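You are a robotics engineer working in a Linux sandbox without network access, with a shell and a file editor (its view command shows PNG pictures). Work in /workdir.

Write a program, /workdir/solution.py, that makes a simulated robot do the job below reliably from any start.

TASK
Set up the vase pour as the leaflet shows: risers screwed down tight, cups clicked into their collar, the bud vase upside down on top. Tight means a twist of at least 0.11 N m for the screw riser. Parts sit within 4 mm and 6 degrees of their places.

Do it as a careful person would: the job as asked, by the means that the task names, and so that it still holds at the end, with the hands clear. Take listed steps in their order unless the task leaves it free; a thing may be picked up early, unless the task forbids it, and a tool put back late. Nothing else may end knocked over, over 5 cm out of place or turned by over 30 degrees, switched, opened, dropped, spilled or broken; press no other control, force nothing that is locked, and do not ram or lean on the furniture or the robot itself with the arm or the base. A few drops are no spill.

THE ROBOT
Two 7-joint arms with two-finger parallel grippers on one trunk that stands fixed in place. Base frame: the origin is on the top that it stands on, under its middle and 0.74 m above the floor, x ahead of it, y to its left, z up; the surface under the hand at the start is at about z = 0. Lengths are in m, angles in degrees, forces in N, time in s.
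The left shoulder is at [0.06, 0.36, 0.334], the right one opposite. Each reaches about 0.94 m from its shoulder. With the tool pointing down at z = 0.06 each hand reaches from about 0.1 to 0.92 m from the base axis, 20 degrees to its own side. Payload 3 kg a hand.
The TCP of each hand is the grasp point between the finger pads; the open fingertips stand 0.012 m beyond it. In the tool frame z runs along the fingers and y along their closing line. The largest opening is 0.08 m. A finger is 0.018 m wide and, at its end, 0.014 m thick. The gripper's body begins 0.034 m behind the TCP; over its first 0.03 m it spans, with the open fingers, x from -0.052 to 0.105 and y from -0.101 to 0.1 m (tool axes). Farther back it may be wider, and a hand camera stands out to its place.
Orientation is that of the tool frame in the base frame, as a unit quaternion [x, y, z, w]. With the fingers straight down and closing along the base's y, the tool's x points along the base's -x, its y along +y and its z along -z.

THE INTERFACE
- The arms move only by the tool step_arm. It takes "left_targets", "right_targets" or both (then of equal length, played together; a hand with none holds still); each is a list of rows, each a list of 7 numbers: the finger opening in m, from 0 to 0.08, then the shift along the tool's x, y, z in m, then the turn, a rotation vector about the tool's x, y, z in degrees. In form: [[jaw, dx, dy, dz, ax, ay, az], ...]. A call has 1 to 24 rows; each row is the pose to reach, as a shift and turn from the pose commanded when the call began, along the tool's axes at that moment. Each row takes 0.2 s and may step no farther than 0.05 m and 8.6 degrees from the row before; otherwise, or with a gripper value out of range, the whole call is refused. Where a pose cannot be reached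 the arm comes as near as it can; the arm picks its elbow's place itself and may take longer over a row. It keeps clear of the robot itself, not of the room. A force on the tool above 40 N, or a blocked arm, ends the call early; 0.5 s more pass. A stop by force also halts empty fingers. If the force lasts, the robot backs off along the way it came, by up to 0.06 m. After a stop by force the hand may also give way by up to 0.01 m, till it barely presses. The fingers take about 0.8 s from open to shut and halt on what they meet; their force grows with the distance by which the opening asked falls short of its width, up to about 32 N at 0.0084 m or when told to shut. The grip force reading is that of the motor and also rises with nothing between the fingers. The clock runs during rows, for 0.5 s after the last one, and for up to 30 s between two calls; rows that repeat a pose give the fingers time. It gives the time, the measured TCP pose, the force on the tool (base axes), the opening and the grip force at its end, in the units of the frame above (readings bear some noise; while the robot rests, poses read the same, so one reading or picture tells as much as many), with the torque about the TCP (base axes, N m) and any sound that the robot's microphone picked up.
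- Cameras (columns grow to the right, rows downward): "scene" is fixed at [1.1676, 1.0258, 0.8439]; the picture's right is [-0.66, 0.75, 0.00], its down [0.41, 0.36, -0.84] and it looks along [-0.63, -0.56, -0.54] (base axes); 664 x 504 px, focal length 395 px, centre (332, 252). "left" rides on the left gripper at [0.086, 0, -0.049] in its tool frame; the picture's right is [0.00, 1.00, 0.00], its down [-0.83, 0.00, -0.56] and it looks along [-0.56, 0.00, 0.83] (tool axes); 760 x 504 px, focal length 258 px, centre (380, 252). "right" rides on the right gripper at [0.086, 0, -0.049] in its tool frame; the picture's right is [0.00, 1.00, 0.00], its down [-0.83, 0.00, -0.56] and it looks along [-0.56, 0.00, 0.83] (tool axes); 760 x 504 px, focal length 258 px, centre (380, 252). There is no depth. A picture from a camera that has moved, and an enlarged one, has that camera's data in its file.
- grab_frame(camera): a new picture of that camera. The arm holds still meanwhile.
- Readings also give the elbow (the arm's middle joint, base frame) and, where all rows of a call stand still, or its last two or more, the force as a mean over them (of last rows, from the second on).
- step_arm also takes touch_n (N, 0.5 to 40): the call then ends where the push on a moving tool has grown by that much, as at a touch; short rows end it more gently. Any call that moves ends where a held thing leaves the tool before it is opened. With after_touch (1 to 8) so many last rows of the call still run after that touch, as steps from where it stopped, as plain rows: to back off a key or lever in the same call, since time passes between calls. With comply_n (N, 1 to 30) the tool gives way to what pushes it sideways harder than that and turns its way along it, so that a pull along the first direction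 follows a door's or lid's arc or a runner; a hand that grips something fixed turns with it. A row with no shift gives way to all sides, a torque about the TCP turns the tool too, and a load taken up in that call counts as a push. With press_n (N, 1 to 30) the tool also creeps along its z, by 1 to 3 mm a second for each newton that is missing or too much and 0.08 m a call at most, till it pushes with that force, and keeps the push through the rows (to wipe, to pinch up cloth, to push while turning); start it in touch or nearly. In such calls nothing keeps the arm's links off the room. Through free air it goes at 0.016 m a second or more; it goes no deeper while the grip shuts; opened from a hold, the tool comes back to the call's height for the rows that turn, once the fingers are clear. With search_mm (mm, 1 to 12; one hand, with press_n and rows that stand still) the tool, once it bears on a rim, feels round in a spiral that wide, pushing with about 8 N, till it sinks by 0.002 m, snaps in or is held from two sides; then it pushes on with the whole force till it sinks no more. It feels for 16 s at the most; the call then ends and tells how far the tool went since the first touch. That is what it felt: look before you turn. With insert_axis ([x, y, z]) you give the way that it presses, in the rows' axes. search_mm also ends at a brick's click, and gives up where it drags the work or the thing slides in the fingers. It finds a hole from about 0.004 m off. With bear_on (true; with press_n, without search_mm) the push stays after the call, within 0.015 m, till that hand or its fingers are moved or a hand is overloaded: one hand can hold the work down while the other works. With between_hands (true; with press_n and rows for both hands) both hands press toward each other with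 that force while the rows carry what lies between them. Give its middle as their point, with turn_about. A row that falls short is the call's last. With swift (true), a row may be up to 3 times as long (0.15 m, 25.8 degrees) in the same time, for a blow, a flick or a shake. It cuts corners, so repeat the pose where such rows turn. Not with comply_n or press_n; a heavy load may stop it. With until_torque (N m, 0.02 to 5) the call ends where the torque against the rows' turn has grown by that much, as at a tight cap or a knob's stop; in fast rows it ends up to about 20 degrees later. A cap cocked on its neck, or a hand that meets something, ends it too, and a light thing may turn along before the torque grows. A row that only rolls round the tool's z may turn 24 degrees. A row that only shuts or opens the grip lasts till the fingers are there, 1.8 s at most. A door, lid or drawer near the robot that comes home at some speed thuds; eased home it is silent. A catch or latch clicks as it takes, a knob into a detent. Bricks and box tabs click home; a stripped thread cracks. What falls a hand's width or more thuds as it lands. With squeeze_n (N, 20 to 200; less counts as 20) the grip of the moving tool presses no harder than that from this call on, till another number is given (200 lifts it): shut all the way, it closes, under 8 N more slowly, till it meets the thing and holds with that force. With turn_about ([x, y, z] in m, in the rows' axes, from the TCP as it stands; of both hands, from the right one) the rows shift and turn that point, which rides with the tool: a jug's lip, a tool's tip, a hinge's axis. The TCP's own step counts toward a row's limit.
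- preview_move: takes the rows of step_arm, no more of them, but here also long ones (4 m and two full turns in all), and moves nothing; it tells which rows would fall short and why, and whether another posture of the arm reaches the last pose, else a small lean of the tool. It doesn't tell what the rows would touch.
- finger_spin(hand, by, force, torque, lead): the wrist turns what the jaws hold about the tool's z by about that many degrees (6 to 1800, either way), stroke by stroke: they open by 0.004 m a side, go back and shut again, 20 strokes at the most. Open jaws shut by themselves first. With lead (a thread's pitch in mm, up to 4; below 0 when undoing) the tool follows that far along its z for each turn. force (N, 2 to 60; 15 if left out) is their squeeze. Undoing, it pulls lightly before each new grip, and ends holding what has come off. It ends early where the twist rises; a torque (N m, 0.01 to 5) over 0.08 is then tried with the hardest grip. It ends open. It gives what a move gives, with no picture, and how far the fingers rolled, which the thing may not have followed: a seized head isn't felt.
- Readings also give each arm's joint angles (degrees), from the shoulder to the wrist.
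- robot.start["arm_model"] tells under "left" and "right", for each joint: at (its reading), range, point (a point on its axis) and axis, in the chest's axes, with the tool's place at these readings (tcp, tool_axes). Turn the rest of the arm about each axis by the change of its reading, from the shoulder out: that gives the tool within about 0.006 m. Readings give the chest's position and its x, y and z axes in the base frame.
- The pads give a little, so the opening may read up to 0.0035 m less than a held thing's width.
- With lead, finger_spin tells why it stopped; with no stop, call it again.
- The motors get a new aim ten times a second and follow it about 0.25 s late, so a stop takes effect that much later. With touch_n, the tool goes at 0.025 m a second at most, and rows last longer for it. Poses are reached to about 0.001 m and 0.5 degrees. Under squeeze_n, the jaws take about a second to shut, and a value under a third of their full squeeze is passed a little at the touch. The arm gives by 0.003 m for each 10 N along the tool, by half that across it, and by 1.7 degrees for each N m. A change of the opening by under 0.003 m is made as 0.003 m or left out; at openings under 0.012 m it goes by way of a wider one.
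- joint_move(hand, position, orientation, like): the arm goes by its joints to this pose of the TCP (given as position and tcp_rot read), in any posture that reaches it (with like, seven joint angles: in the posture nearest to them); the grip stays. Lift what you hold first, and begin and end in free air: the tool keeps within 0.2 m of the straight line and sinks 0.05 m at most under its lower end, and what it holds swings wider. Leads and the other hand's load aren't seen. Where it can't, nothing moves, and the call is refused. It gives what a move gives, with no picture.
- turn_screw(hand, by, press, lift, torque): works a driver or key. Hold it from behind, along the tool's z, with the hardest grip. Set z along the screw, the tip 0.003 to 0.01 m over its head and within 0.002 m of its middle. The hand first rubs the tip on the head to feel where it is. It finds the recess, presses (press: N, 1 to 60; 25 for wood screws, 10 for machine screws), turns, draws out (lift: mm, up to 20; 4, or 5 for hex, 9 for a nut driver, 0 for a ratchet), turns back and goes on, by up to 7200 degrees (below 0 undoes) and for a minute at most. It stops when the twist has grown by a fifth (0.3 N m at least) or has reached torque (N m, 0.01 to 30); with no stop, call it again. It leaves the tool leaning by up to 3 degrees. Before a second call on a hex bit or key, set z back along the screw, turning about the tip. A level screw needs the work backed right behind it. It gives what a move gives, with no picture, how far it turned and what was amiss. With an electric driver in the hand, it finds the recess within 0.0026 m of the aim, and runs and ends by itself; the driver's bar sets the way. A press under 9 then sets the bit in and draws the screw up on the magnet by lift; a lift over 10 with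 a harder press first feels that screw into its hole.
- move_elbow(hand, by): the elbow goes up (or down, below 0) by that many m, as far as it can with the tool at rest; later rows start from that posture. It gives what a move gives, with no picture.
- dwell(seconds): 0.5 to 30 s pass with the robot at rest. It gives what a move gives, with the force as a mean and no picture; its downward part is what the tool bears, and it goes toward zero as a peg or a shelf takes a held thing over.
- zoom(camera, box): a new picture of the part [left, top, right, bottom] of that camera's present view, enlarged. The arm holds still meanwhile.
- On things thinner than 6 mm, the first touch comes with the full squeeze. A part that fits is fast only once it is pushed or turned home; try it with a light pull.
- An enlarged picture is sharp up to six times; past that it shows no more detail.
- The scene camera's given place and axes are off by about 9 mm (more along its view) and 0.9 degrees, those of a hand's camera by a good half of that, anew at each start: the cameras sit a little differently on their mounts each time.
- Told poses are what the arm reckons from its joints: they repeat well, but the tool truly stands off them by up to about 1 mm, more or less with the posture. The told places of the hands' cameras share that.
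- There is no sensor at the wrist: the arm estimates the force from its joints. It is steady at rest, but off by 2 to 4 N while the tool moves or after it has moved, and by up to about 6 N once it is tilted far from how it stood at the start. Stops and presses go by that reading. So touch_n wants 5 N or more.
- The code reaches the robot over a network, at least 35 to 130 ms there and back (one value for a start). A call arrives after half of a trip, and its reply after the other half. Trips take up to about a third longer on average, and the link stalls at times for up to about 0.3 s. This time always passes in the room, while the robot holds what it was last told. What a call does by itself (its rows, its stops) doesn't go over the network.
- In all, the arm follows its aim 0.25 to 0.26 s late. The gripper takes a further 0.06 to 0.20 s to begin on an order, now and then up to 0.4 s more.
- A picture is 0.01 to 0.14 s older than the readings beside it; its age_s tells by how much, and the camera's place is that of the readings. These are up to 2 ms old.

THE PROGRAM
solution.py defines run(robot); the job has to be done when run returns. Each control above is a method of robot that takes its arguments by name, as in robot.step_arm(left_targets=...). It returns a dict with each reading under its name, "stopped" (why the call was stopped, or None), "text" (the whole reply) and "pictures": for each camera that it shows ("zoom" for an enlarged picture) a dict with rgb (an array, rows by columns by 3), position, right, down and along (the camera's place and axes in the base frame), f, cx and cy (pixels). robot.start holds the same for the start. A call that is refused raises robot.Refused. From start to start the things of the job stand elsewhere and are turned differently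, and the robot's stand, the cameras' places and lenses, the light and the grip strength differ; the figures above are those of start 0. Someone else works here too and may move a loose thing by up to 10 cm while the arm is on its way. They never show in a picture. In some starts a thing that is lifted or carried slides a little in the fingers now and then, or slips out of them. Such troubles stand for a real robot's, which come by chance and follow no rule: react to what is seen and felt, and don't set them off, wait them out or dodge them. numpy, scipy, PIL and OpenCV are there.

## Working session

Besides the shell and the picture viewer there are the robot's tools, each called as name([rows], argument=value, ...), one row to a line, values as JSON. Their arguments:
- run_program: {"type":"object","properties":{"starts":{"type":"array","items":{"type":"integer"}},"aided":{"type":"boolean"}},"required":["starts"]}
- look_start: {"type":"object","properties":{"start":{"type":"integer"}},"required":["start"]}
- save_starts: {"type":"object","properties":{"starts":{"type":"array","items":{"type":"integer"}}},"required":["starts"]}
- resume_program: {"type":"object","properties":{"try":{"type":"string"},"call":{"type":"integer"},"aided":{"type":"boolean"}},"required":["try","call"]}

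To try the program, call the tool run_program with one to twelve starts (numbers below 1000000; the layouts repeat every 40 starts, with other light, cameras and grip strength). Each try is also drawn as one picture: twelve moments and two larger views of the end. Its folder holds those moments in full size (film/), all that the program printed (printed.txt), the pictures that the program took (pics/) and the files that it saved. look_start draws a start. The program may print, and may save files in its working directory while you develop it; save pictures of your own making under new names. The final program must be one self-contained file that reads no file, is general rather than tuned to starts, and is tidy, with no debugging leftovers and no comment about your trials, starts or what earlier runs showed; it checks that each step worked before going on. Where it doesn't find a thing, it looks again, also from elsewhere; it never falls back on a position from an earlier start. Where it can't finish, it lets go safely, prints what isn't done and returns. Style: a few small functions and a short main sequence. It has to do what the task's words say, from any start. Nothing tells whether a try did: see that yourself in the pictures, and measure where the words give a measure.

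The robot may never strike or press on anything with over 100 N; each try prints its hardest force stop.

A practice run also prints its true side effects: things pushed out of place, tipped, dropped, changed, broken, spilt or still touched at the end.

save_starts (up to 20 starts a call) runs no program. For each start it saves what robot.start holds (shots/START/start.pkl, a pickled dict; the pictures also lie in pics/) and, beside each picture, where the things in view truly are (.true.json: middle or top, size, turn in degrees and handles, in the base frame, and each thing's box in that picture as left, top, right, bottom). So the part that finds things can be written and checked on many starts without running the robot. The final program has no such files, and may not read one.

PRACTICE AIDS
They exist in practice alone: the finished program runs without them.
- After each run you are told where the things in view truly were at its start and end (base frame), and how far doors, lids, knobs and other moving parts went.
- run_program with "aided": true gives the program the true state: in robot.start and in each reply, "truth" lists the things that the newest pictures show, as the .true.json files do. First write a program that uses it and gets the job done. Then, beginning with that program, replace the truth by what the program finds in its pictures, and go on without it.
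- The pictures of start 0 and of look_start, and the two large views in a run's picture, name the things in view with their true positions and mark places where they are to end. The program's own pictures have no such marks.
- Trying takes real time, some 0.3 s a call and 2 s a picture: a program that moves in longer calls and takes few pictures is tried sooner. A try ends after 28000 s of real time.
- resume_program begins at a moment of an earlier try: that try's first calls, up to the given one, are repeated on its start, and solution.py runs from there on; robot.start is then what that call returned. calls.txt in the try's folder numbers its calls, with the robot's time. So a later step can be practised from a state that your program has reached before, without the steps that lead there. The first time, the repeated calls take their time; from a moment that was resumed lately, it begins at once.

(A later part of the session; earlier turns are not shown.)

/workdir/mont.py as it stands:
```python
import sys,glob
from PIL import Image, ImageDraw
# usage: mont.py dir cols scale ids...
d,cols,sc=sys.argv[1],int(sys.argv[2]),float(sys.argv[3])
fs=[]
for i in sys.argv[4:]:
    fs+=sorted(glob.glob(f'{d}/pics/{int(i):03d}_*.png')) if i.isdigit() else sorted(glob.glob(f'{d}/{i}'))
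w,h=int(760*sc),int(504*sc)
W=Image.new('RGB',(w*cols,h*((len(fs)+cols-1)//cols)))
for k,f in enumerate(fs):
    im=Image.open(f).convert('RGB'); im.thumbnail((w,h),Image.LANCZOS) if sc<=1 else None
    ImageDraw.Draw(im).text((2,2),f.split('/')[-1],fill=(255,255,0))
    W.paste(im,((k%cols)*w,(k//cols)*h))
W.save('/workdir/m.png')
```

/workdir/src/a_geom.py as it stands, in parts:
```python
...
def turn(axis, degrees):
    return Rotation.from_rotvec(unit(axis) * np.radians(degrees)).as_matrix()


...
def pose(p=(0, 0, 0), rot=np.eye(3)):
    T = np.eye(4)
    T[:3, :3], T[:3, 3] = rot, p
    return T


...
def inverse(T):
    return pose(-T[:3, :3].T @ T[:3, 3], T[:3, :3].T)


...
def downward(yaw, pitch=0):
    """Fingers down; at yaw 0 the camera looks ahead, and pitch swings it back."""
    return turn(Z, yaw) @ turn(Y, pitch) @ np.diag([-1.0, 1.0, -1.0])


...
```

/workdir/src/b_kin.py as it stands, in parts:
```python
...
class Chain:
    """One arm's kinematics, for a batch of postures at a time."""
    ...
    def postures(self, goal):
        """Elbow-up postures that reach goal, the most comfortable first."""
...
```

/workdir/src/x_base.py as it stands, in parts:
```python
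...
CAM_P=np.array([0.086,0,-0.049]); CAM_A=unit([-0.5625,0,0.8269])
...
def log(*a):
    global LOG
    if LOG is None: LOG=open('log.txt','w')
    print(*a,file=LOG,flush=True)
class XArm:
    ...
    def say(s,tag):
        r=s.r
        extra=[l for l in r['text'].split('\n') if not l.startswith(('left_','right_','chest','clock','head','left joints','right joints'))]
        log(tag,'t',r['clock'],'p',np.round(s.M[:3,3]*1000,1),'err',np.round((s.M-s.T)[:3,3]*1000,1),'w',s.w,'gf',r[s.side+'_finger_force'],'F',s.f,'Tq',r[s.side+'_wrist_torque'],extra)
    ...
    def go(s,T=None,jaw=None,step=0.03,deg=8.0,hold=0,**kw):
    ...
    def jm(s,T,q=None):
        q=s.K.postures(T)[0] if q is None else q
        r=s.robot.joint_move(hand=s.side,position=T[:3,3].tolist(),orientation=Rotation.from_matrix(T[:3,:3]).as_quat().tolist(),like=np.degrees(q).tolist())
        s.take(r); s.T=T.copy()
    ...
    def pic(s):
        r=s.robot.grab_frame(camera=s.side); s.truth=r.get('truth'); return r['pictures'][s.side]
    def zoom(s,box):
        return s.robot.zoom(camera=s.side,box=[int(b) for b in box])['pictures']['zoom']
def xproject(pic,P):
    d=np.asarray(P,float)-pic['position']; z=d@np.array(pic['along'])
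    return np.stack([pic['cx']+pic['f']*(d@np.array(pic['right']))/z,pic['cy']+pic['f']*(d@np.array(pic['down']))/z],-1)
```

```bash
cd /workdir; grep -v -e "0.64, -0.243" -e "0.621, -0.314" -e "0.622, -0.104" runs/010_start9/log.txt | cut -c1-700;  python3 mont.py runs/010_start9 4 0.5 'pics/*zoom.png'
```

```text
down t 5.0 p [ 679.  -296.1   34.3] err [ 0.  -0.1  0.3] w 0.05 gf 0.1 F [ 0.5 -0.4 -0.8] Tq [0.16, -0.06, -0.08] []
shut t 6.0 p [ 678.7 -296.1   34.1] err [-0.3 -0.1  0.1] w 0.0359 gf 45.7 F [ 0.6 -0.4 -1.2] Tq [0.17, -0.04, -0.08] []
up t 7.4 p [ 678.9 -296.3  119.7] err [-0.1 -0.3 -0.3] w 0.0359 gf 46.5 F [1.1 0.  0.3] Tq [0.06, 0.11, -0.08] []
   TRUTH screw riser [0.679, -0.296, 0.117] 93.0 0 [0.095, 0.14]
over t 12.0 p [529.   17.9  60.2] err [ 0.2 -0.   0.2] w 0.0359 gf 45.8 F [ 0.5 -0.5  1.1] Tq [0.18, 0.06, -0.04] []
   TRUTH screw riser [0.529, 0.018, 0.057] 148.0 0 [0.035, 0.08]
z t 13.5 p [528.8  17.8  55.1] err [ 0.  -0.1  0.1] w 0.0359 gf 45.7 F [-0.7 -0.9  1.9] Tq [0.2, -0.06, -0.06] []
z t 14.7 p [528.8  17.9  53. ] err [ 0. -0.  0.] w 0.0359 gf 45.6 F [ 0.1 -0.3  2.2] Tq [0.14, -0.02, 0.01] []
z t 16.0 p [529.1  17.9  51.5] err [ 0.3 -0.   0.5] w 0.0359 gf 45.9 F [ 0.3 -0.2  2.5] Tq [0.12, 0.05, -0.04] []
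z t 17.2 p [528.8  18.1  49.1] err [0.  0.2 0.1] w 0.0359 gf 45.8 F [ 0.4 -0.1  2.2] Tq [0.05, 0.01, 0.03] []
z t 18.4 p [529.   17.8  46.8] err [ 0.2 -0.1 -0.2] w 0.0359 gf 46.3 F [ 1.3 -0.4  2.8] Tq [0.1, 0.07, 0.03] []
z t 19.6 p [528.9  17.7  44.9] err [ 0.1 -0.2 -0.1] w 0.0359 gf 45.7 F [0.6 0.6 1.9] Tq [-0.04, -0.02, 0.05] []
z t 20.9 p [528.9  17.7  44.9] err [ 0.1 -0.2  1.9] w 0.0359 gf 45.5 F [0.  0.1 5.6] Tq [-0.06, 0.01, 0.06] []
z t 22.1 p [528.9  17.8  44.9] err [ 0.1 -0.1  3.9] w 0.0359 gf 45.8 F [-1.7 -1.2 10.2] Tq [-0.08, 0.04, 0.05] []
   TRUTH screw riser [0.529, 0.018, 0.042] 148.0 0 [0.02, 0.065]
spin t 76.8 p [528.7  17.5  42.9] err [0. 0. 0.] w 0.0551 gf 0.1 F [ 1.1 -0.9  0.6] Tq [0.18, 0.13, -0.1] ['fingers rolled: 720.0', 'strokes: 6']
dict_keys(['stopped', 'text', 'clock', 'left_position', 'left_tcp_rot', 'left_force', 'left_mean force', 'left_wrist_torque', 'left_width', 'left_finger_force', 'left_joint angles', 'left_elbow', 'right_position', 'right_tcp_rot', 'right_force', 'right_mean force', 'right_wrist_torque', 'right_width', 'right_finger_force', 'right_joint angles', 'right_elbow', 'chest position', 'chest axes', 'fingers rolled', 'strokes', 'truth', 'pictures'])
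   TRUTH drip pan [0.595, 0.05, 0.014] -5.0 0 [0.0, 0.028]
   TRUTH screw riser [0.528, 0.017, 0.04] 148.0 0 [0.017, 0.062]
spin t 132.3 p [528.7  17.   41.1] err [0. 0. 0.] w 0.0548 gf 0.0 F [ 0.  -0.4  0.4] Tq [0.13, 0.0, -0.09] ['fingers rolled: 720.0', 'strokes: 6']
dict_keys(['stopped', 'text', 'clock', 'left_position', 'left_tcp_rot', 'left_force', 'left_mean force', 'left_wrist_torque', 'left_width', 'left_finger_force', 'left_joint angles', 'left_elbow', 'right_position', 'right_tcp_rot', 'right_force', 'right_mean force', 'right_wrist_torque', 'right_width', 'right_finger_force', 'right_joint angles', 'right_elbow', 'chest position', 'chest axes', 'fingers rolled', 'strokes', 'truth', 'pictures'])
   TRUTH drip pan [0.595, 0.05, 0.014] -5.0 0 [0.0, 0.028]
   TRUTH screw riser [0.528, 0.017, 0.037] 146.0 0 [0.015, 0.06]
spin t 195.2 p [527.8  16.6  39.2] err [0. 0. 0.] w 0.0548 gf 0.1 F [ 1.  -1.8  0. ] Tq [0.27, 0.09, -0.06] ['fingers rolled: 693.0', 'strokes: 7', 'stopped: the twist at the wrist rose to the torque asked for']
dict_keys(['stopped', 'text', 'clock', 'left_position', 'left_tcp_rot', 'left_force', 'left_mean force', 'left_wrist_torque', 'left_width', 'left_finger_force', 'left_joint angles', 'left_elbow', 'right_position', 'right_tcp_rot', 'right_force', 'right_mean force', 'right_wrist_torque', 'right_width', 'right_finger_force', 'right_joint angles', 'right_elbow', 'chest position', 'chest axes', 'fingers rolled', 'strokes', 'truth', 'pictures'])
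   TRUTH drip pan [0.595, 0.05, 0.014] -5.0 0 [0.0, 0.028]
   TRUTH screw riser [0.527, 0.017, 0.035] 153.0 0 [0.012, 0.057]
```

View /workdir/m.png

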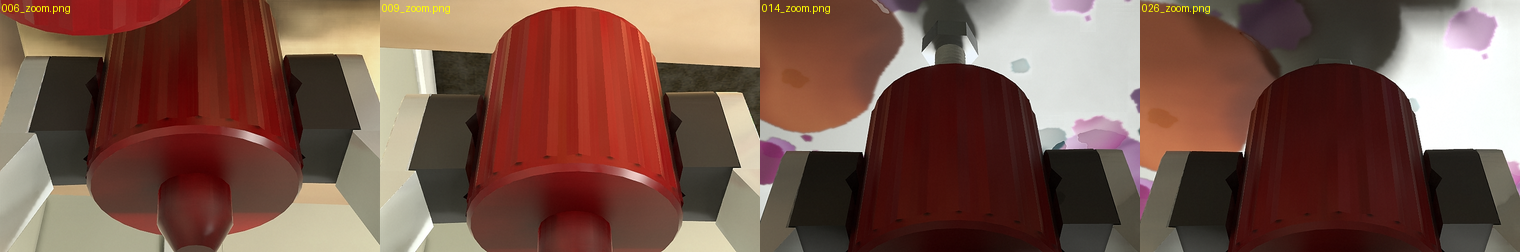

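```bash
cd /workdir; tail -5 runs/010_start9/calls.txt; cat > src/x_e2.py <<'E'
def tr(A,names):
    A.pic()
    for t in (A.truth['things'] if isinstance(A.truth,dict) else A.truth):
        if t['name'] in names and t['centre'][1]>-0.05: log('   TRUTH',t['name'],t['centre'],t['yaw'],t['tilt'],t['foot_top_z'])
def run(robot):
    log(robot.start.keys())
    R=XArm(robot,'right')
    R.jaw=0.055
    R.go(hold=3); R.say('free')
    R.go(jaw=0.0,hold=3); R.say('shut'); tr(R,['screw riser','drip pan'])
    T0=R.T.copy()
    for a in (1,2,3,4,6,8,10,13,16,20,25,30):
        R.go(T0@pose(rot=turn(Z,a)),hold=3); R.say(f'turn {a}'); 
        log('   rolled',round(np.degrees(Rotation.from_matrix((inverse(T0)@R.M)[:3,:3]).as_rotvec()[2]),1))
        if a in (4,10,20,30): tr(R,['screw riser','drip pan'])
E
cat src/a_geom.py src/b_kin.py src/x_base.py src/x_e2.py > solution.py
```

```text
24 76.9 s grab_frame
25 132.3 s finger_spin
26 132.4 s grab_frame
27 195.2 s finger_spin
28 195.5 s grab_frame
```

resume_program(try="010_start9", call=27, aided=true)

```text
start 9: the program ran to its end; ended at 217 s after 19 calls; force stops 0; side effects: vp riser1 is still touched; picture: runs/011_start9/film.png
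truly, at the start (base frame, m): drip pan middle [0.596, 0.05, 0.014], turned -5.0 degrees; white canvas middle [0.635, 0.353, 0.045], turned 92.0 degrees; pocket level middle [0.698, -0.162, 0.023], turned 14.0 degrees; wide cup middle [0.464, 0.488, 0.042], turned -1.0 degrees; bud vase middle [0.478, 0.24, 0.061], turned -143.0 degrees; screw riser middle [0.679, -0.296, 0.032], turned 93.0 degrees; screw riser middle [0.64, -0.243, 0.026], turned -51.0 degrees; screw riser middle [0.621, -0.314, 0.026], turned -91.0 degrees; screw riser middle [0.622, -0.104, 0.022], turned 165.0 degrees; cup collar middle [0.51, -0.349, 0.021], turned 14.0 degrees; slim cup middle [0.516, -0.225, 0.026], turned 28.0 degrees; parts board middle [0.565, -0.232, 0.005], turned 93.0 degrees; leaflet middle [0.256, 0.11, 0.133], turned 88.0 degrees; parts board middle [0.585, 0.351, 0.025], turned 92.0 degrees; paint-stained t-shirt middle [0.34, -0.485, 0.054], its own corners (two of the hem, then the upper outer ends) [[0.319, -0.579, 0.002], [0.323, -0.542, 0.001], [0.418, -0.583, 0.021], [0.356, -0.58, 0.002]], the middle of its top edge [0.339, -0.436, 0.099], 12% lying open
truly, at the end (base frame, m): drip pan middle [0.6, 0.039, 0.014], turned -15.0 degrees; white canvas middle [0.635, 0.353, 0.045], turned 92.0 degrees; pocket level middle [0.698, -0.162, 0.023], turned 14.0 degrees; wide cup middle [0.464, 0.488, 0.042], turned -1.0 degrees; bud vase middle [0.478, 0.24, 0.061], turned -143.0 degrees; screw riser middle [0.528, 0.018, 0.035], turned 138.0 degrees; screw riser middle [0.64, -0.243, 0.026], turned -51.0 degrees; screw riser middle [0.621, -0.314, 0.026], turned -91.0 degrees; screw riser middle [0.622, -0.104, 0.022], turned 165.0 degrees; cup collar middle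 [0.51, -0.349, 0.021], turned 14.0 degrees; slim cup middle [0.516, -0.225, 0.026], turned 28.0 degrees; parts board middle [0.565, -0.232, 0.005], turned 93.0 degrees; leaflet middle [0.256, 0.11, 0.133], turned 88.0 degrees; parts board middle [0.585, 0.351, 0.025], turned 92.0 degrees; parts board middle [0.4, 0.345, -0.212], turned 90.0 degrees; parts board middle [0.4, -0.23, -0.304], turned 90.0 degrees
```

```bash
cd /workdir; cat runs/011*/log.txt | cut -c1-900
```

```text
dict_keys(['stopped', 'text', 'clock', 'left_position', 'left_tcp_rot', 'left_force', 'left_mean force', 'left_wrist_torque', 'left_width', 'left_finger_force', 'left_joint angles', 'left_elbow', 'right_position', 'right_tcp_rot', 'right_force', 'right_mean force', 'right_wrist_torque', 'right_width', 'right_finger_force', 'right_joint angles', 'right_elbow', 'chest position', 'chest axes', 'fingers rolled', 'strokes', 'truth', 'pictures', 'arm_model'])
free t 196.8 p [527.7  16.7  39.3] err [0. 0. 0.] w 0.0548 gf 0.1 F [ 1.  -1.8  0. ] Tq [0.28, 0.1, -0.05] []
shut t 198.7 p [527.7  16.7  39.3] err [0. 0. 0.] w 0.0356 gf 46.7 F [ 0.9 -1.9  0. ] Tq [0.27, 0.11, -0.02] []
   TRUTH drip pan [0.595, 0.05, 0.014] -5.0 0 [0.0, 0.028]
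   TRUTH screw riser [0.527, 0.017, 0.035] 153.0 0 [0.012, 0.057]
turn 1 t 200.3 p [527.7  16.8  39.3] err [0.  0.1 0. ] w 0.0356 gf 45.3 F [ 1.3 -1.9  0.2] Tq [0.28, 0.13, 0.12] []
   rolled 0.7
turn 2 t 201.7 p [527.7  16.8  39.3] err [0.  0.1 0. ] w 0.0356 gf 46.0 F [ 1.2 -1.6  0.5] Tq [0.28, 0.09, 0.1] []
   rolled 1.3
turn 3 t 203.2 p [527.7  16.8  39.3] err [0.  0.1 0. ] w 0.0356 gf 45.7 F [ 1.  -1.1  0. ] Tq [0.23, 0.09, 0.07] []
   rolled 2.5
turn 4 t 204.6 p [527.7  16.8  39.3] err [0.  0.1 0. ] w 0.0356 gf 45.8 F [ 1.2 -1.3 -0.2] Tq [0.21, 0.17, 0.08] []
   rolled 3.7
   TRUTH drip pan [0.595, 0.05, 0.014] -5.0 0 [0.0, 0.028]
   TRUTH screw riser [0.527, 0.017, 0.035] 149.0 0 [0.012, 0.057]
turn 6 t 206.2 p [527.6  16.8  39.3] err [-0.1  0.1  0. ] w 0.0356 gf 45.9 F [ 0.8 -0.9  0.5] Tq [0.18, 0.1, 0.41] []
   rolled 5.0
turn 8 t 207.6 p [527.1  17.4  39.5] err [-0.6  0.7  0.2] w 0.0356 gf 45.8 F [-0.9  1.4 -0.3] Tq [0.2, 0.07, 0.75] []
   rolled 6.4
turn 10 t 209.1 p [527.6  17.   39.4] err [-0.1  0.3  0.1] w 0.0359 gf 46.3 F [-1.5  1.5  0.3] Tq [0.13, 0.04, 0.8] []
   rolled 8.4
   TRUTH drip pan [0.596, 0.046, 0.014] -8.0 0 [0.0, 0.028]
   TRUTH screw riser [0.527, 0.017, 0.035] 145.0 0 [0.012, 0.057]
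turn 13 t 210.6 p [527.7  17.1  39.4] err [0.  0.4 0.1] w 0.0359 gf 46.5 F [0.5 0.6 0.3] Tq [0.15, 0.12, 0.66] []
   rolled 11.4
turn 16 t 212.1 p [527.   17.7  39.4] err [-0.7  1.   0.1] w 0.0359 gf 46.2 F [-1.   2.2  0.5] Tq [0.16, 0.13, 0.7] []
   rolled 14.6
turn 20 t 213.5 p [527.2  17.5  39.3] err [-0.5  0.8  0. ] w 0.0359 gf 45.7 F [0.2 3.4 0.3] Tq [0.04, 0.12, 0.7] []
   rolled 18.6
   TRUTH drip pan [0.598, 0.041, 0.014] -13.0 0 [0.0, 0.028]
   TRUTH screw riser [0.527, 0.018, 0.035] 140.0 0 [0.012, 0.057]
turn 25 t 215.1 p [527.2  17.   39.3] err [-0.5  0.3  0. ] w 0.0359 gf 45.7 F [-1.1  3.5  0.6] Tq [-0.1, 0.15, 0.74] []
   rolled 23.7
turn 30 t 216.5 p [526.8  16.8  39.3] err [-0.9  0.1  0. ] w 0.0356 gf 45.8 F [-3.3  1.2  2.3] Tq [-0.15, -0.09, 0.62] []
   rolled 28.8
   TRUTH drip pan [0.6, 0.039, 0.014] -15.0 0 [0.0, 0.028]
   TRUTH screw riser [0.528, 0.018, 0.035] 138.0 0 [0.012, 0.057]
```

```bash
cd /workdir; for d in runs/00[5-9]* runs/01*; do echo $d $(stat -c %y $d/solution.py | cut -c12-19) $(stat -c %y $d | cut -c12-19) $(tail -1 $d/calls.txt); done; stat -c '%n %y' src/* | cut -c1-50
```

```text
runs/005_start2 05:10:57 05:12:05 39 25.9 s zoom
runs/006_start3 05:13:50 05:14:28 14 15.8 s zoom
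runs/007_start1 05:17:09 05:17:30 7 6.3 s grab_frame
runs/007_start4 05:17:10 05:17:31 7 6.0 s grab_frame
runs/007_start9 05:17:10 05:17:32 7 7.4 s grab_frame
runs/008_start1 05:19:07 05:19:23 4 4.5 s grab_frame
runs/008_start4 05:19:09 05:19:25 4 4.7 s grab_frame
runs/008_start9 05:19:09 05:19:25 4 4.5 s grab_frame
runs/009_start9 05:19:54 05:21:19 46 50.6 s zoom
runs/010_start9 05:23:09 05:29:41 28 195.5 s grab_frame
runs/011_start9 05:30:23 05:37:21 46 216.6 s grab_frame
src/a_geom.py 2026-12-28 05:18:30.259823180 +0000
src/b_kin.py 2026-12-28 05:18:30.264764756 +0000
src/c_shape.py 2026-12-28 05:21:55.987831857 +0000
src/d_cam.py 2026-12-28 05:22:21.060717614 +0000
src/x_base.py 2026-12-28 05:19:34.923586873 +0000
src/x_cal.py 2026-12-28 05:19:34.926166125 +0000
src/x_e1.py 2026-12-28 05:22:50.952131734 +0000
src/x_e2.py 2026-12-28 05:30:00.363852287 +0000
```

```bash
cd /workdir; cat > src/x_cal.py <<'E'
def eye_pose(eye,yaw,pitch):
    R=downward(yaw,pitch); return pose(np.asarray(eye,float)-R@CAM_P,R)
CAL=[((0.48,-0.05,0.36),0,25),((0.52,-0.0,0.3),-40,30),((0.44,-0.17,0.3),60,0),((0.51,0.09,0.29),110,52),((0.56,0.01,0.3),200,30)]
SUR=[((0.60,-0.14,0.37),20,28),((0.62,-0.44,0.37),0,28),((0.40,-0.32,0.38),0,12)]
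def run(robot):
    out=[]
    A={s:XArm(robot,s) for s in('left','right')}
    truth={}
    def keep(tr):
        for t in (tr['things'] if isinstance(tr,dict) else tr): truth[(t['name'],tuple(t['centre']))]=t
    keep(robot.start['truth'])
    for s,o,g in(('right','left',1),('left','right',-1)):
        A[o].jm(pose([0.42,0.48*g,0.33],downward(0)))
        for tag,views in (('cal',CAL[::-1]),('sur',SUR)):
            for (x,y,z),yaw,pitch in views:
                A[s].jm(eye_pose((x,y*g,z),yaw*g,pitch))
                out.append((s,tag,A[s].pic())); keep(A[s].truth)
        for t in list(truth.values()):
            if t['centre'][1]*g<-0.07 and t['name'] in ('cup collar','slim cup','wide cup','bud vase','pocket level'):
                u=xproject(out[-1][2] if out[-1][1]=='sur' else pic,t['centre']); pic=out[-1][2] if out[-1][1]=='sur' else pic
                b=np.clip([u[0]-75,u[1]-50],0,[610,404])
                out.append((s,'zoom',A[s].zoom([b[0],b[1],b[0]+150,b[1]+100])))
    pickle.dump((out,list(truth.values()),{k:v for k,v in robot.start.items() if k!='pictures'}),open('views.pkl','wb'))
E
cat src/a_geom.py src/b_kin.py src/x_base.py src/x_cal.py > solution.py; cat > t.py <<'E'
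exec(open('solution.py').read())
np.set_printoptions(precision=0,suppress=True,linewidth=150)
st=pickle.load(open('shots/0/start.pkl','rb'))
K=Chain(st,'right')
for e,y,p in CAL+SUR:
    T=eye_pose(e,y,p); P=K.postures(T); print(T[:3,3]*1000,np.degrees(P[0]) if P else None)
E
python3 t.py
```

```text
[537. -50. 279.] [29. 20.  0. 98. 12. 85. 26.]
[558. -32. 215.] [ 26.  23.   0. 105.  29.  68.  51.]
[483. -96. 251.] [ 32.  -2.   0. 134.   0.  48. -28.]
[505. 103. 192.] [ 58.  46.   0.  74. -39.  96. -43.]
[513.  -7. 215.] [  34.    8.    0.  136.  -48.    9. -121.]
[ 650. -122.  286.] [ 22.  39.   0.  66.   1. 103.   2.]
[ 673. -440.  286.] [ -6.  34.   0.  74.  -3. 100.  -6.]
[ 474. -320.  314.] [  5. -14.   0. 135.   1.  71.   5.]
```

```bash
cd /workdir && ls && ls src && wc -l src/* && cat src/a_geom.py src/b_kin.py src/c_shape.py src/d_cam.py
```

```text
cal9.pkl
lib0.py
m.png
mont.py
pics
runs
shots
solution.py
src
start0
t.py
a_geom.py
b_kin.py
c_shape.py
d_cam.py
x_base.py
x_cal.py
x_e1.py
x_e2.py
   89 src/a_geom.py
   72 src/b_kin.py
   11 src/c_shape.py
  122 src/d_cam.py
   48 src/x_base.py
   23 src/x_cal.py
   23 src/x_e1.py
   15 src/x_e2.py
  403 total
"""Builds the pouring rig of the leaflet: risers, canvas, level, wide cup, collar, slim cup, vase."""
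from dataclasses import dataclass, field, replace

import cv2
import numpy as np
from scipy.ndimage import map_coordinates
from scipy.optimize import least_squares
from scipy.spatial.transform import Rotation

X, Y, Z = np.eye(3)
OPEN = 0.08


class Trouble(Exception):
    """A step did not work out."""


# ---------------------------------------------------------------- geometry

def unit(v):
    v = np.asarray(v, float)
    return v / (np.linalg.norm(v, axis=-1, keepdims=True) + 1e-12)


def turn(axis, degrees):
    return Rotation.from_rotvec(unit(axis) * np.radians(degrees)).as_matrix()


def heading(degrees):
    return turn(Z, degrees) @ X


def bearing(v):
    return np.degrees(np.arctan2(v[1], v[0]))


def angle(a, b):
    return np.degrees(np.arccos(np.clip(unit(a) @ unit(b), -1, 1)))


def wrap(degrees, period=360):
    return (degrees + period / 2) % period - period / 2


def axes(z, x=None):
    """A rotation whose z axis is z and whose x axis is as near to x as can be."""
    z = unit(z)
    x = np.eye(3)[np.argmin(np.abs(z))] if x is None else x
    x = unit(x - z * (x @ z))
    return np.column_stack([x, np.cross(z, x), z])


def pose(p=(0, 0, 0), rot=np.eye(3)):
    T = np.eye(4)
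    T[:3, :3], T[:3, 3] = rot, p
    return T


def shifted(T, by):
    return pose(T[:3, 3] + by, T[:3, :3])


def apply(T, points):
    return np.asarray(points) @ T[:3, :3].T + T[:3, 3]


def inverse(T):
    return pose(-T[:3, :3].T @ T[:3, 3], T[:3, :3].T)


def nudge(v):
    """The small motion given by three shifts and a rotation vector."""
    return pose(v[:3], Rotation.from_rotvec(v[3:6]).as_matrix())


def downward(yaw, pitch=0):
    """Fingers down; at yaw 0 the camera looks ahead, and pitch swings it back."""
    return turn(Z, yaw) @ turn(Y, pitch) @ np.diag([-1.0, 1.0, -1.0])


def line(A, B, step, degrees):
    """Evenly spaced poses from A (left out) to B."""
    shift = B[:3, 3] - A[:3, 3]
    spin = Rotation.from_matrix(A[:3, :3].T @ B[:3, :3]).as_rotvec()
    n = max(1, int(np.ceil(max(np.linalg.norm(shift) / step, np.degrees(np.linalg.norm(spin)) / degrees))))
    return [pose(A[:3, 3] + shift * t, A[:3, :3] @ Rotation.from_rotvec(spin * t).as_matrix())
            for t in np.arange(1, n + 1) / n]


# ---------------------------------------------------------------- arm kinematics

class Chain:
    """One arm's kinematics, for a batch of postures at a time."""

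    def __init__(self, start, side):
        model = start["arm_model"][side]
        chest = pose(start["chest position"], np.transpose(start["chest axes"]))
        self.zero, self.limits = np.radians(model["at"]), np.radians(model["range"])
        self.points, self.axes = apply(chest, model["point"]), unit(model["axis"]) @ chest[:3, :3].T
        tool = Rotation.from_matrix(np.transpose(model["tool_axes"])).as_matrix()
        self.tool = chest @ pose(model["tcp"], tool)
        self.cross = np.array([np.cross(np.eye(3), a) for a in self.axes])

    def forward(self, q):
        """Tool poses, and a point and the direction of every joint's axis."""
        rot, shift = np.broadcast_to(np.eye(3), (len(q), 3, 3)), np.zeros((len(q), 3))
        points, directions = [], []
        for point, axis, K, a in zip(self.points, self.axes, self.cross, (q - self.zero).T[:, :, None, None]):
            points.append(rot @ point + shift)
            directions.append(rot @ axis)
            rot = rot @ (np.eye(3) + np.sin(a) * K + (1 - np.cos(a)) * (K @ K))
            shift = points[-1] - rot @ point
        T = np.tile(np.eye(4), (len(q), 1, 1))
        T[:, :3, :3], T[:, :3, 3] = rot, shift
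        return T @ self.tool, np.stack(points, 1), np.stack(directions, 1)

    def solve(self, q, goal, rounds, free=np.ones(7)):
        """Least joint motion toward goal, as the arm itself does it. Gives postures and which arrived."""
        for _ in range(rounds):
            T, points, directions = self.forward(q)
            spin = Rotation.from_matrix(goal[..., :3, :3] @ T[:, :3, :3].transpose(0, 2, 1)).as_rotvec()
            error = np.hstack([goal[..., :3, 3] - T[:, :3, 3], spin])
            if np.abs(error).max() < 2e-4:
                break
            J = np.concatenate([np.cross(directions, T[:, None, :3, 3] - points), directions], 2) * free[:, None]
            step = (J @ np.linalg.solve(J.transpose(0, 2, 1) @ J + 1e-4 * np.eye(6), error[..., None]))[..., 0]
            q = q + step / np.maximum(1, np.abs(step).max(1, keepdims=True) / 0.4)
        return q, np.abs(error).max(1) < 1e-3

    def room(self, q):
        """Degrees left to the nearest joint limit or to a stretched elbow."""
        margin = np.minimum(q - self.limits[:, 0], self.limits[:, 1] - q).min(-1)
        return np.minimum(np.degrees(margin), np.degrees(q[..., 3]) - 35)

    def postures(self, goal):
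        """Elbow-up postures that reach goal, the most comfortable first."""
        swivel = np.radians([0, 20, -20, 40, -40, 65, -65])
        q = np.tile(np.radians([0, 15, 0, 110, 0, 60, 0]), (len(swivel), 1))
        wrist = goal[:3, 3] - 0.23 * goal[:3, 2] - self.points[0]
        q[:, 0], q[:, 2] = np.arctan2(wrist[1], wrist[0]) * self.axes[0, 2] - swivel, swivel
        have = self.forward(q[:1])[0][0]
        twist = Rotation.from_matrix(have[:3, :3].T @ goal[:3, :3]).as_quat()
        q[:, 6] += 2 * np.arctan2(twist[2], twist[3]) * np.sign(self.axes[6] @ self.tool[:3, 2])
        q, arrived = self.solve(q, goal, 25, np.array([1.0, 1, 0, 1, 1, 1, 1]))
        middle = self.limits.mean(1)
        q = middle + wrap(q - middle, 2 * np.pi)
        score = np.minimum(self.room(q), 30) - 0.15 * np.degrees(np.abs(swivel)) - 0.05 * np.degrees(np.abs(q[:, 4]))
        return [q[i] for i in np.argsort(-score) if arrived[i] and self.room(q[i]) > 8]

    def follow(self, q, poses):
        """The postures that the arm passes through along poses, or None if it cannot follow them."""
        path = []
        for T in poses:
            ahead, arrived = self.solve(q[None], T, 6)
            if not arrived[0] or self.room(ahead[0]) < 5 or np.abs(ahead[0] - q).max() > 0.5:
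                return None
            q = ahead[0]
            path.append(q)


CORNERS = np.array([[x, y, z] for x in (-1, 1) for y in (-1, 1) for z in (-1, 1)], float)


def finger_boxes(jaw):
    """Middles and half sizes of the boxes that hold the fingers, in the tool frame."""
    links = [(0.007, 0.003, 0.007, 0.009), (0.012, -0.012, 0.007, 0.007), (0.017, -0.022, 0.008, 0.006),
             (0.019, -0.034, 0.009, 0.008)]
    return [(np.array([0, side * (jaw / 2 + y), z]), np.array([0.0095, dy, dz]))
            for side in (-1, 1) for y, z, dy, dz in links]


# ---------------------------------------------------------------- cameras

MOUNT = pose([0.086, 0, -0.049], axes([-0.5625, 0, 0.8269], Y))


@dataclass
class View:
    """A picture with its camera: told is the reported pose, fix the correction of the mount."""
    rgb: np.ndarray
    told: np.ndarray
    f: float
    middle: np.ndarray
    fix: np.ndarray
    jaw: float = OPEN

    @classmethod
    def of(cls, picture, fix, jaw):
        rot = Rotation.from_matrix(np.transpose([picture[k] for k in ("right", "down", "along")])).as_matrix()
        middle = np.array([picture["cx"], picture["cy"]]) - 0.5
        return cls(np.asarray(picture["rgb"], np.uint8), pose(picture["position"], rot), picture["f"], middle, fix, jaw)

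    @property
    def T(self):
        return self.told @ self.fix

    @property
    def eye(self):
        return self.T[:3, 3]

    def project(self, points):
        local = apply(inverse(self.T), points)
        return self.middle + self.f * local[..., :2] / np.maximum(local[..., 2:], 1e-3)

    def rays(self, pixels):
        flat = (np.asarray(pixels, float) - self.middle) / self.f
        return unit(np.concatenate([flat, np.ones_like(flat[..., :1])], -1) @ self.T[:3, :3].T)

    def on_plane(self, pixels, z):
        rays = self.rays(pixels)
        return self.eye + rays * (z - self.eye[2]) / np.minimum(rays[..., 2:], -1e-3)

    def sample(self, image, pixels):
        pixels = np.clip(pixels, -1e4, 1e4).astype(np.float32)
        return cv2.remap(image, pixels[..., 0], pixels[..., 1], cv2.INTER_LINEAR)

    def clear(self):
        """Mask of the pixels that the camera's own hand does not hide."""
        mask = np.ones(self.rgb.shape[:2], np.uint8)
        tool = self.told @ inverse(MOUNT)
        for middle, half in [*finger_boxes(self.jaw), ([0, 0, -0.055], [0.024, 0.1, 0.018])]:
            corners = apply(tool, middle + CORNERS * (np.array(half) + 0.0012))
            cv2.fillConvexPoly(mask, cv2.convexHull(self.project(corners).astype(np.int32)), 0)
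        return mask


def floor_grid(x_range, y_range, z, pitch):
    x, y = np.meshgrid(np.arange(*x_range, pitch), np.arange(*y_range, pitch), indexing="ij")
    return np.stack([x, y, np.full_like(x, z)], -1)


def track_marks(views, reach):
    """Follows paint marks near the middle of the table through the views: pixels, NaN where unseen."""
    pitch, half = 0.0008, 11
    grid = floor_grid((0.3, 0.78), (-0.24, 0.24), 0.006, pitch)
    maps, valid = [], []
    for view in views:
        pixels = view.project(grid)
        lab = view.sample(cv2.cvtColor(view.rgb.astype(np.float32) / 255, cv2.COLOR_RGB2LAB), pixels)
        maps.append(lab * np.float32([0.3, 1, 1]))
        valid.append(cv2.erode(view.sample(view.clear(), pixels), np.ones((2 * half + 1,) * 2)))
    edge = half + reach + 1
    tracks = []
    for first in (0, len(views) - 1):
        inner = np.pad(valid[first][edge:-edge, edge:-edge], edge)
        marks = cv2.goodFeaturesToTrack(maps[first][..., 1] - 0.5 * maps[first][..., 2], 120, 0.01, 9, mask=inner, blockSize=9)
        for col, row in marks[:, 0].astype(int):
            patch = maps[first][row - half:row + half + 1, col - half:col + half + 1]
            track = np.full((len(views), 2), np.nan)
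            for k, view in enumerate(views):
                match = cv2.matchTemplate(maps[k][row - edge:row + edge + 1, col - edge:col + edge + 1], patch, cv2.TM_CCOEFF_NORMED)
                i, j = np.array(np.unravel_index(match[1:-1, 1:-1].argmax(), (2 * reach + 1,) * 2)) + 1
                if match[i, j] > 0.85 and valid[k][row + i - reach - 1, col + j - reach - 1]:
                    di, dj = vertex(*match[i - 1:i + 2, j]), vertex(*match[i, j - 1:j + 2])
                    track[k] = view.project(grid[row, col] + pitch * np.array([i + di - reach - 1, j + dj - reach - 1, 0]))
            if np.isfinite(track[:, 0]).sum() >= 4:
                tracks.append(track)
    return np.array(tracks)


def vertex(before, peak, after):
    """Where the parabola through three even samples has its top."""
    return np.clip(0.5 * (after - before) / np.maximum(2 * peak - before - after, 1e-9), -1, 1)


def ray_misses(views, tracks):
    """By how far each ray misses the point where the rays of its track meet best."""
    seen = np.isfinite(tracks[..., 0])
    rays = np.stack([view.rays(np.nan_to_num(tracks[:, k])) for k, view in enumerate(views)], 1)
    eyes = np.array([view.eye for view in views])
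    across = (np.eye(3) - rays[..., None] * rays[..., None, :]) * seen[..., None, None]
    points = np.linalg.solve(across.sum(1), np.einsum("tvij,vj->ti", across, eyes)[..., None])[..., 0]
    return np.einsum("tvij,tvj->tvi", across, points[:, None] - eyes), points


def calibrate(views):
    """The correction of a hand camera's mount under which its views agree on the marks."""
    v = np.zeros(6)
    for reach in (22, 6):
        tracks = track_marks([replace(view, fix=nudge(v)) for view in views], reach)
        if len(tracks) < 12:
            raise Trouble("too few marks on the table to calibrate a hand camera")

        def misses(v):
            return ray_misses([replace(view, fix=nudge(v)) for view in views], tracks)[0]

        for limit in (0.002, 0.0008, 0.0006):
            v = least_squares(lambda v: np.r_[misses(v).ravel(), v * 0.02], v, loss="cauchy", f_scale=limit / 2).x
            worst = np.linalg.norm(misses(v), axis=2).max(1)
            tracks = tracks[worst <= max(2 * limit, np.median(worst))]
    return nudge(v)
```

```bash
cd /workdir && cat src/x_base.py src/x_cal.py; cat mont.py; nproc; free -g; python3 -c "import numpy, scipy, cv2; print(numpy.__version__, scipy.__version__, cv2.__version__)"
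```

```text
import pickle
CAM_P=np.array([0.086,0,-0.049]); CAM_A=unit([-0.5625,0,0.8269])
def cam_pose(at,yaw,pitch,dist):
    R=downward(yaw,pitch); return pose(np.asarray(at,float)-dist*(R@CAM_A)-R@CAM_P,R)
LOG=None
def log(*a):
    global LOG
    if LOG is None: LOG=open('log.txt','w')
    print(*a,file=LOG,flush=True)
class XArm:
    def __init__(s,robot,side):
        s.robot=robot; s.side=side; s.take(robot.start); s.T=s.M.copy(); s.jaw=0.08 if s.w>0.07 else 0.0
        s.K=Chain(robot.start,side) if 'arm_model' in robot.start else None
    def take(s,r):
        s.r=r; s.M=pose(r[s.side+'_position'],Rotation.from_quat(r[s.side+'_tcp_rot']).as_matrix())
        s.w=r[s.side+'_width']; s.f=np.array(r[s.side+'_force']); s.q=np.radians(r[s.side+'_joint angles'])
    def say(s,tag):
        r=s.r
        extra=[l for l in r['text'].split('\n') if not l.startswith(('left_','right_','chest','clock','head','left joints','right joints'))]
        log(tag,'t',r['clock'],'p',np.round(s.M[:3,3]*1000,1),'err',np.round((s.M-s.T)[:3,3]*1000,1),'w',s.w,'gf',r[s.side+'_finger_force'],'F',s.f,'Tq',r[s.side+'_wrist_torque'],extra)
    def rows(s,poses,jaw=None):
        if jaw is not None: s.jaw=jaw
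        out=[]
        for P in poses:
            D=inverse(s.T)@P; out.append([s.jaw,*map(float,D[:3,3]),*map(float,Rotation.from_matrix(D[:3,:3]).as_rotvec(degrees=True))])
        return out
    def go(s,T=None,jaw=None,step=0.03,deg=8.0,hold=0,**kw):
        T=s.T if T is None else T
        poses=line(s.T,T,step,deg)+[T]*hold
        for k in range(0,len(poses),24):
            ch=poses[k:k+24]
            r=s.robot.step_arm(**{s.side+'_targets':s.rows(ch,jaw)},**kw); s.take(r); s.T=ch[-1]
            if r['stopped'] or np.linalg.norm((s.M-s.T)[:3,3])>0.01:
                s.T=s.M.copy(); break
        return r
    def jm(s,T,q=None):
        q=s.K.postures(T)[0] if q is None else q
        r=s.robot.joint_move(hand=s.side,position=T[:3,3].tolist(),orientation=Rotation.from_matrix(T[:3,:3]).as_quat().tolist(),like=np.degrees(q).tolist())
        s.take(r); s.T=T.copy()
    def call(s,name,**kw):
        r=getattr(s.robot,name)(**kw); s.take(r); return r
    def pic(s):
        r=s.robot.grab_frame(camera=s.side); s.truth=r.get('truth'); return r['pictures'][s.side]
    def zoom(s,box):
        return s.robot.zoom(camera=s.side,box=[int(b) for b in box])['pictures']['zoom']
def xproject(pic,P):
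    d=np.asarray(P,float)-pic['position']; z=d@np.array(pic['along'])
    return np.stack([pic['cx']+pic['f']*(d@np.array(pic['right']))/z,pic['cy']+pic['f']*(d@np.array(pic['down']))/z],-1)
def eye_pose(eye,yaw,pitch):
    R=downward(yaw,pitch); return pose(np.asarray(eye,float)-R@CAM_P,R)
CAL=[((0.48,-0.05,0.36),0,25),((0.52,-0.0,0.3),-40,30),((0.44,-0.17,0.3),60,0),((0.51,0.09,0.29),110,52),((0.56,0.01,0.3),200,30)]
SUR=[((0.60,-0.14,0.37),20,28),((0.62,-0.44,0.37),0,28),((0.40,-0.32,0.38),0,12)]
def run(robot):
    out=[]
    A={s:XArm(robot,s) for s in('left','right')}
    truth={}
    def keep(tr):
        for t in (tr['things'] if isinstance(tr,dict) else tr): truth[(t['name'],tuple(t['centre']))]=t
    keep(robot.start['truth'])
    for s,o,g in(('right','left',1),('left','right',-1)):
        A[o].jm(pose([0.42,0.48*g,0.33],downward(0)))
        for tag,views in (('cal',CAL[::-1]),('sur',SUR)):
            for (x,y,z),yaw,pitch in views:
                A[s].jm(eye_pose((x,y*g,z),yaw*g,pitch))
                out.append((s,tag,A[s].pic())); keep(A[s].truth)
        for t in list(truth.values()):
            if t['centre'][1]*g<-0.07 and t['name'] in ('cup collar','slim cup','wide cup','bud vase','pocket level'):
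                u=xproject(out[-1][2] if out[-1][1]=='sur' else pic,t['centre']); pic=out[-1][2] if out[-1][1]=='sur' else pic
                b=np.clip([u[0]-75,u[1]-50],0,[610,404])
                out.append((s,'zoom',A[s].zoom([b[0],b[1],b[0]+150,b[1]+100])))
    pickle.dump((out,list(truth.values()),{k:v for k,v in robot.start.items() if k!='pictures'}),open('views.pkl','wb'))
import sys,glob
from PIL import Image, ImageDraw
# usage: mont.py dir cols scale ids...
d,cols,sc=sys.argv[1],int(sys.argv[2]),float(sys.argv[3])
fs=[]
for i in sys.argv[4:]:
    fs+=sorted(glob.glob(f'{d}/pics/{int(i):03d}_*.png')) if i.isdigit() else sorted(glob.glob(f'{d}/{i}'))
w,h=int(760*sc),int(504*sc)
W=Image.new('RGB',(w*cols,h*((len(fs)+cols-1)//cols)))
for k,f in enumerate(fs):
    im=Image.open(f).convert('RGB'); im.thumbnail((w,h),Image.LANCZOS) if sc<=1 else None
    ImageDraw.Draw(im).text((2,2),f.split('/')[-1],fill=(255,255,0))
    W.paste(im,((k%cols)*w,(k//cols)*h))
W.save('/workdir/m.png')
2
               total        used        free      shared  buff/cache   available
Mem:               3           0           3           0           0           3
Swap:              0           0           0
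2.3.5 1.16.1 4.12.0
```

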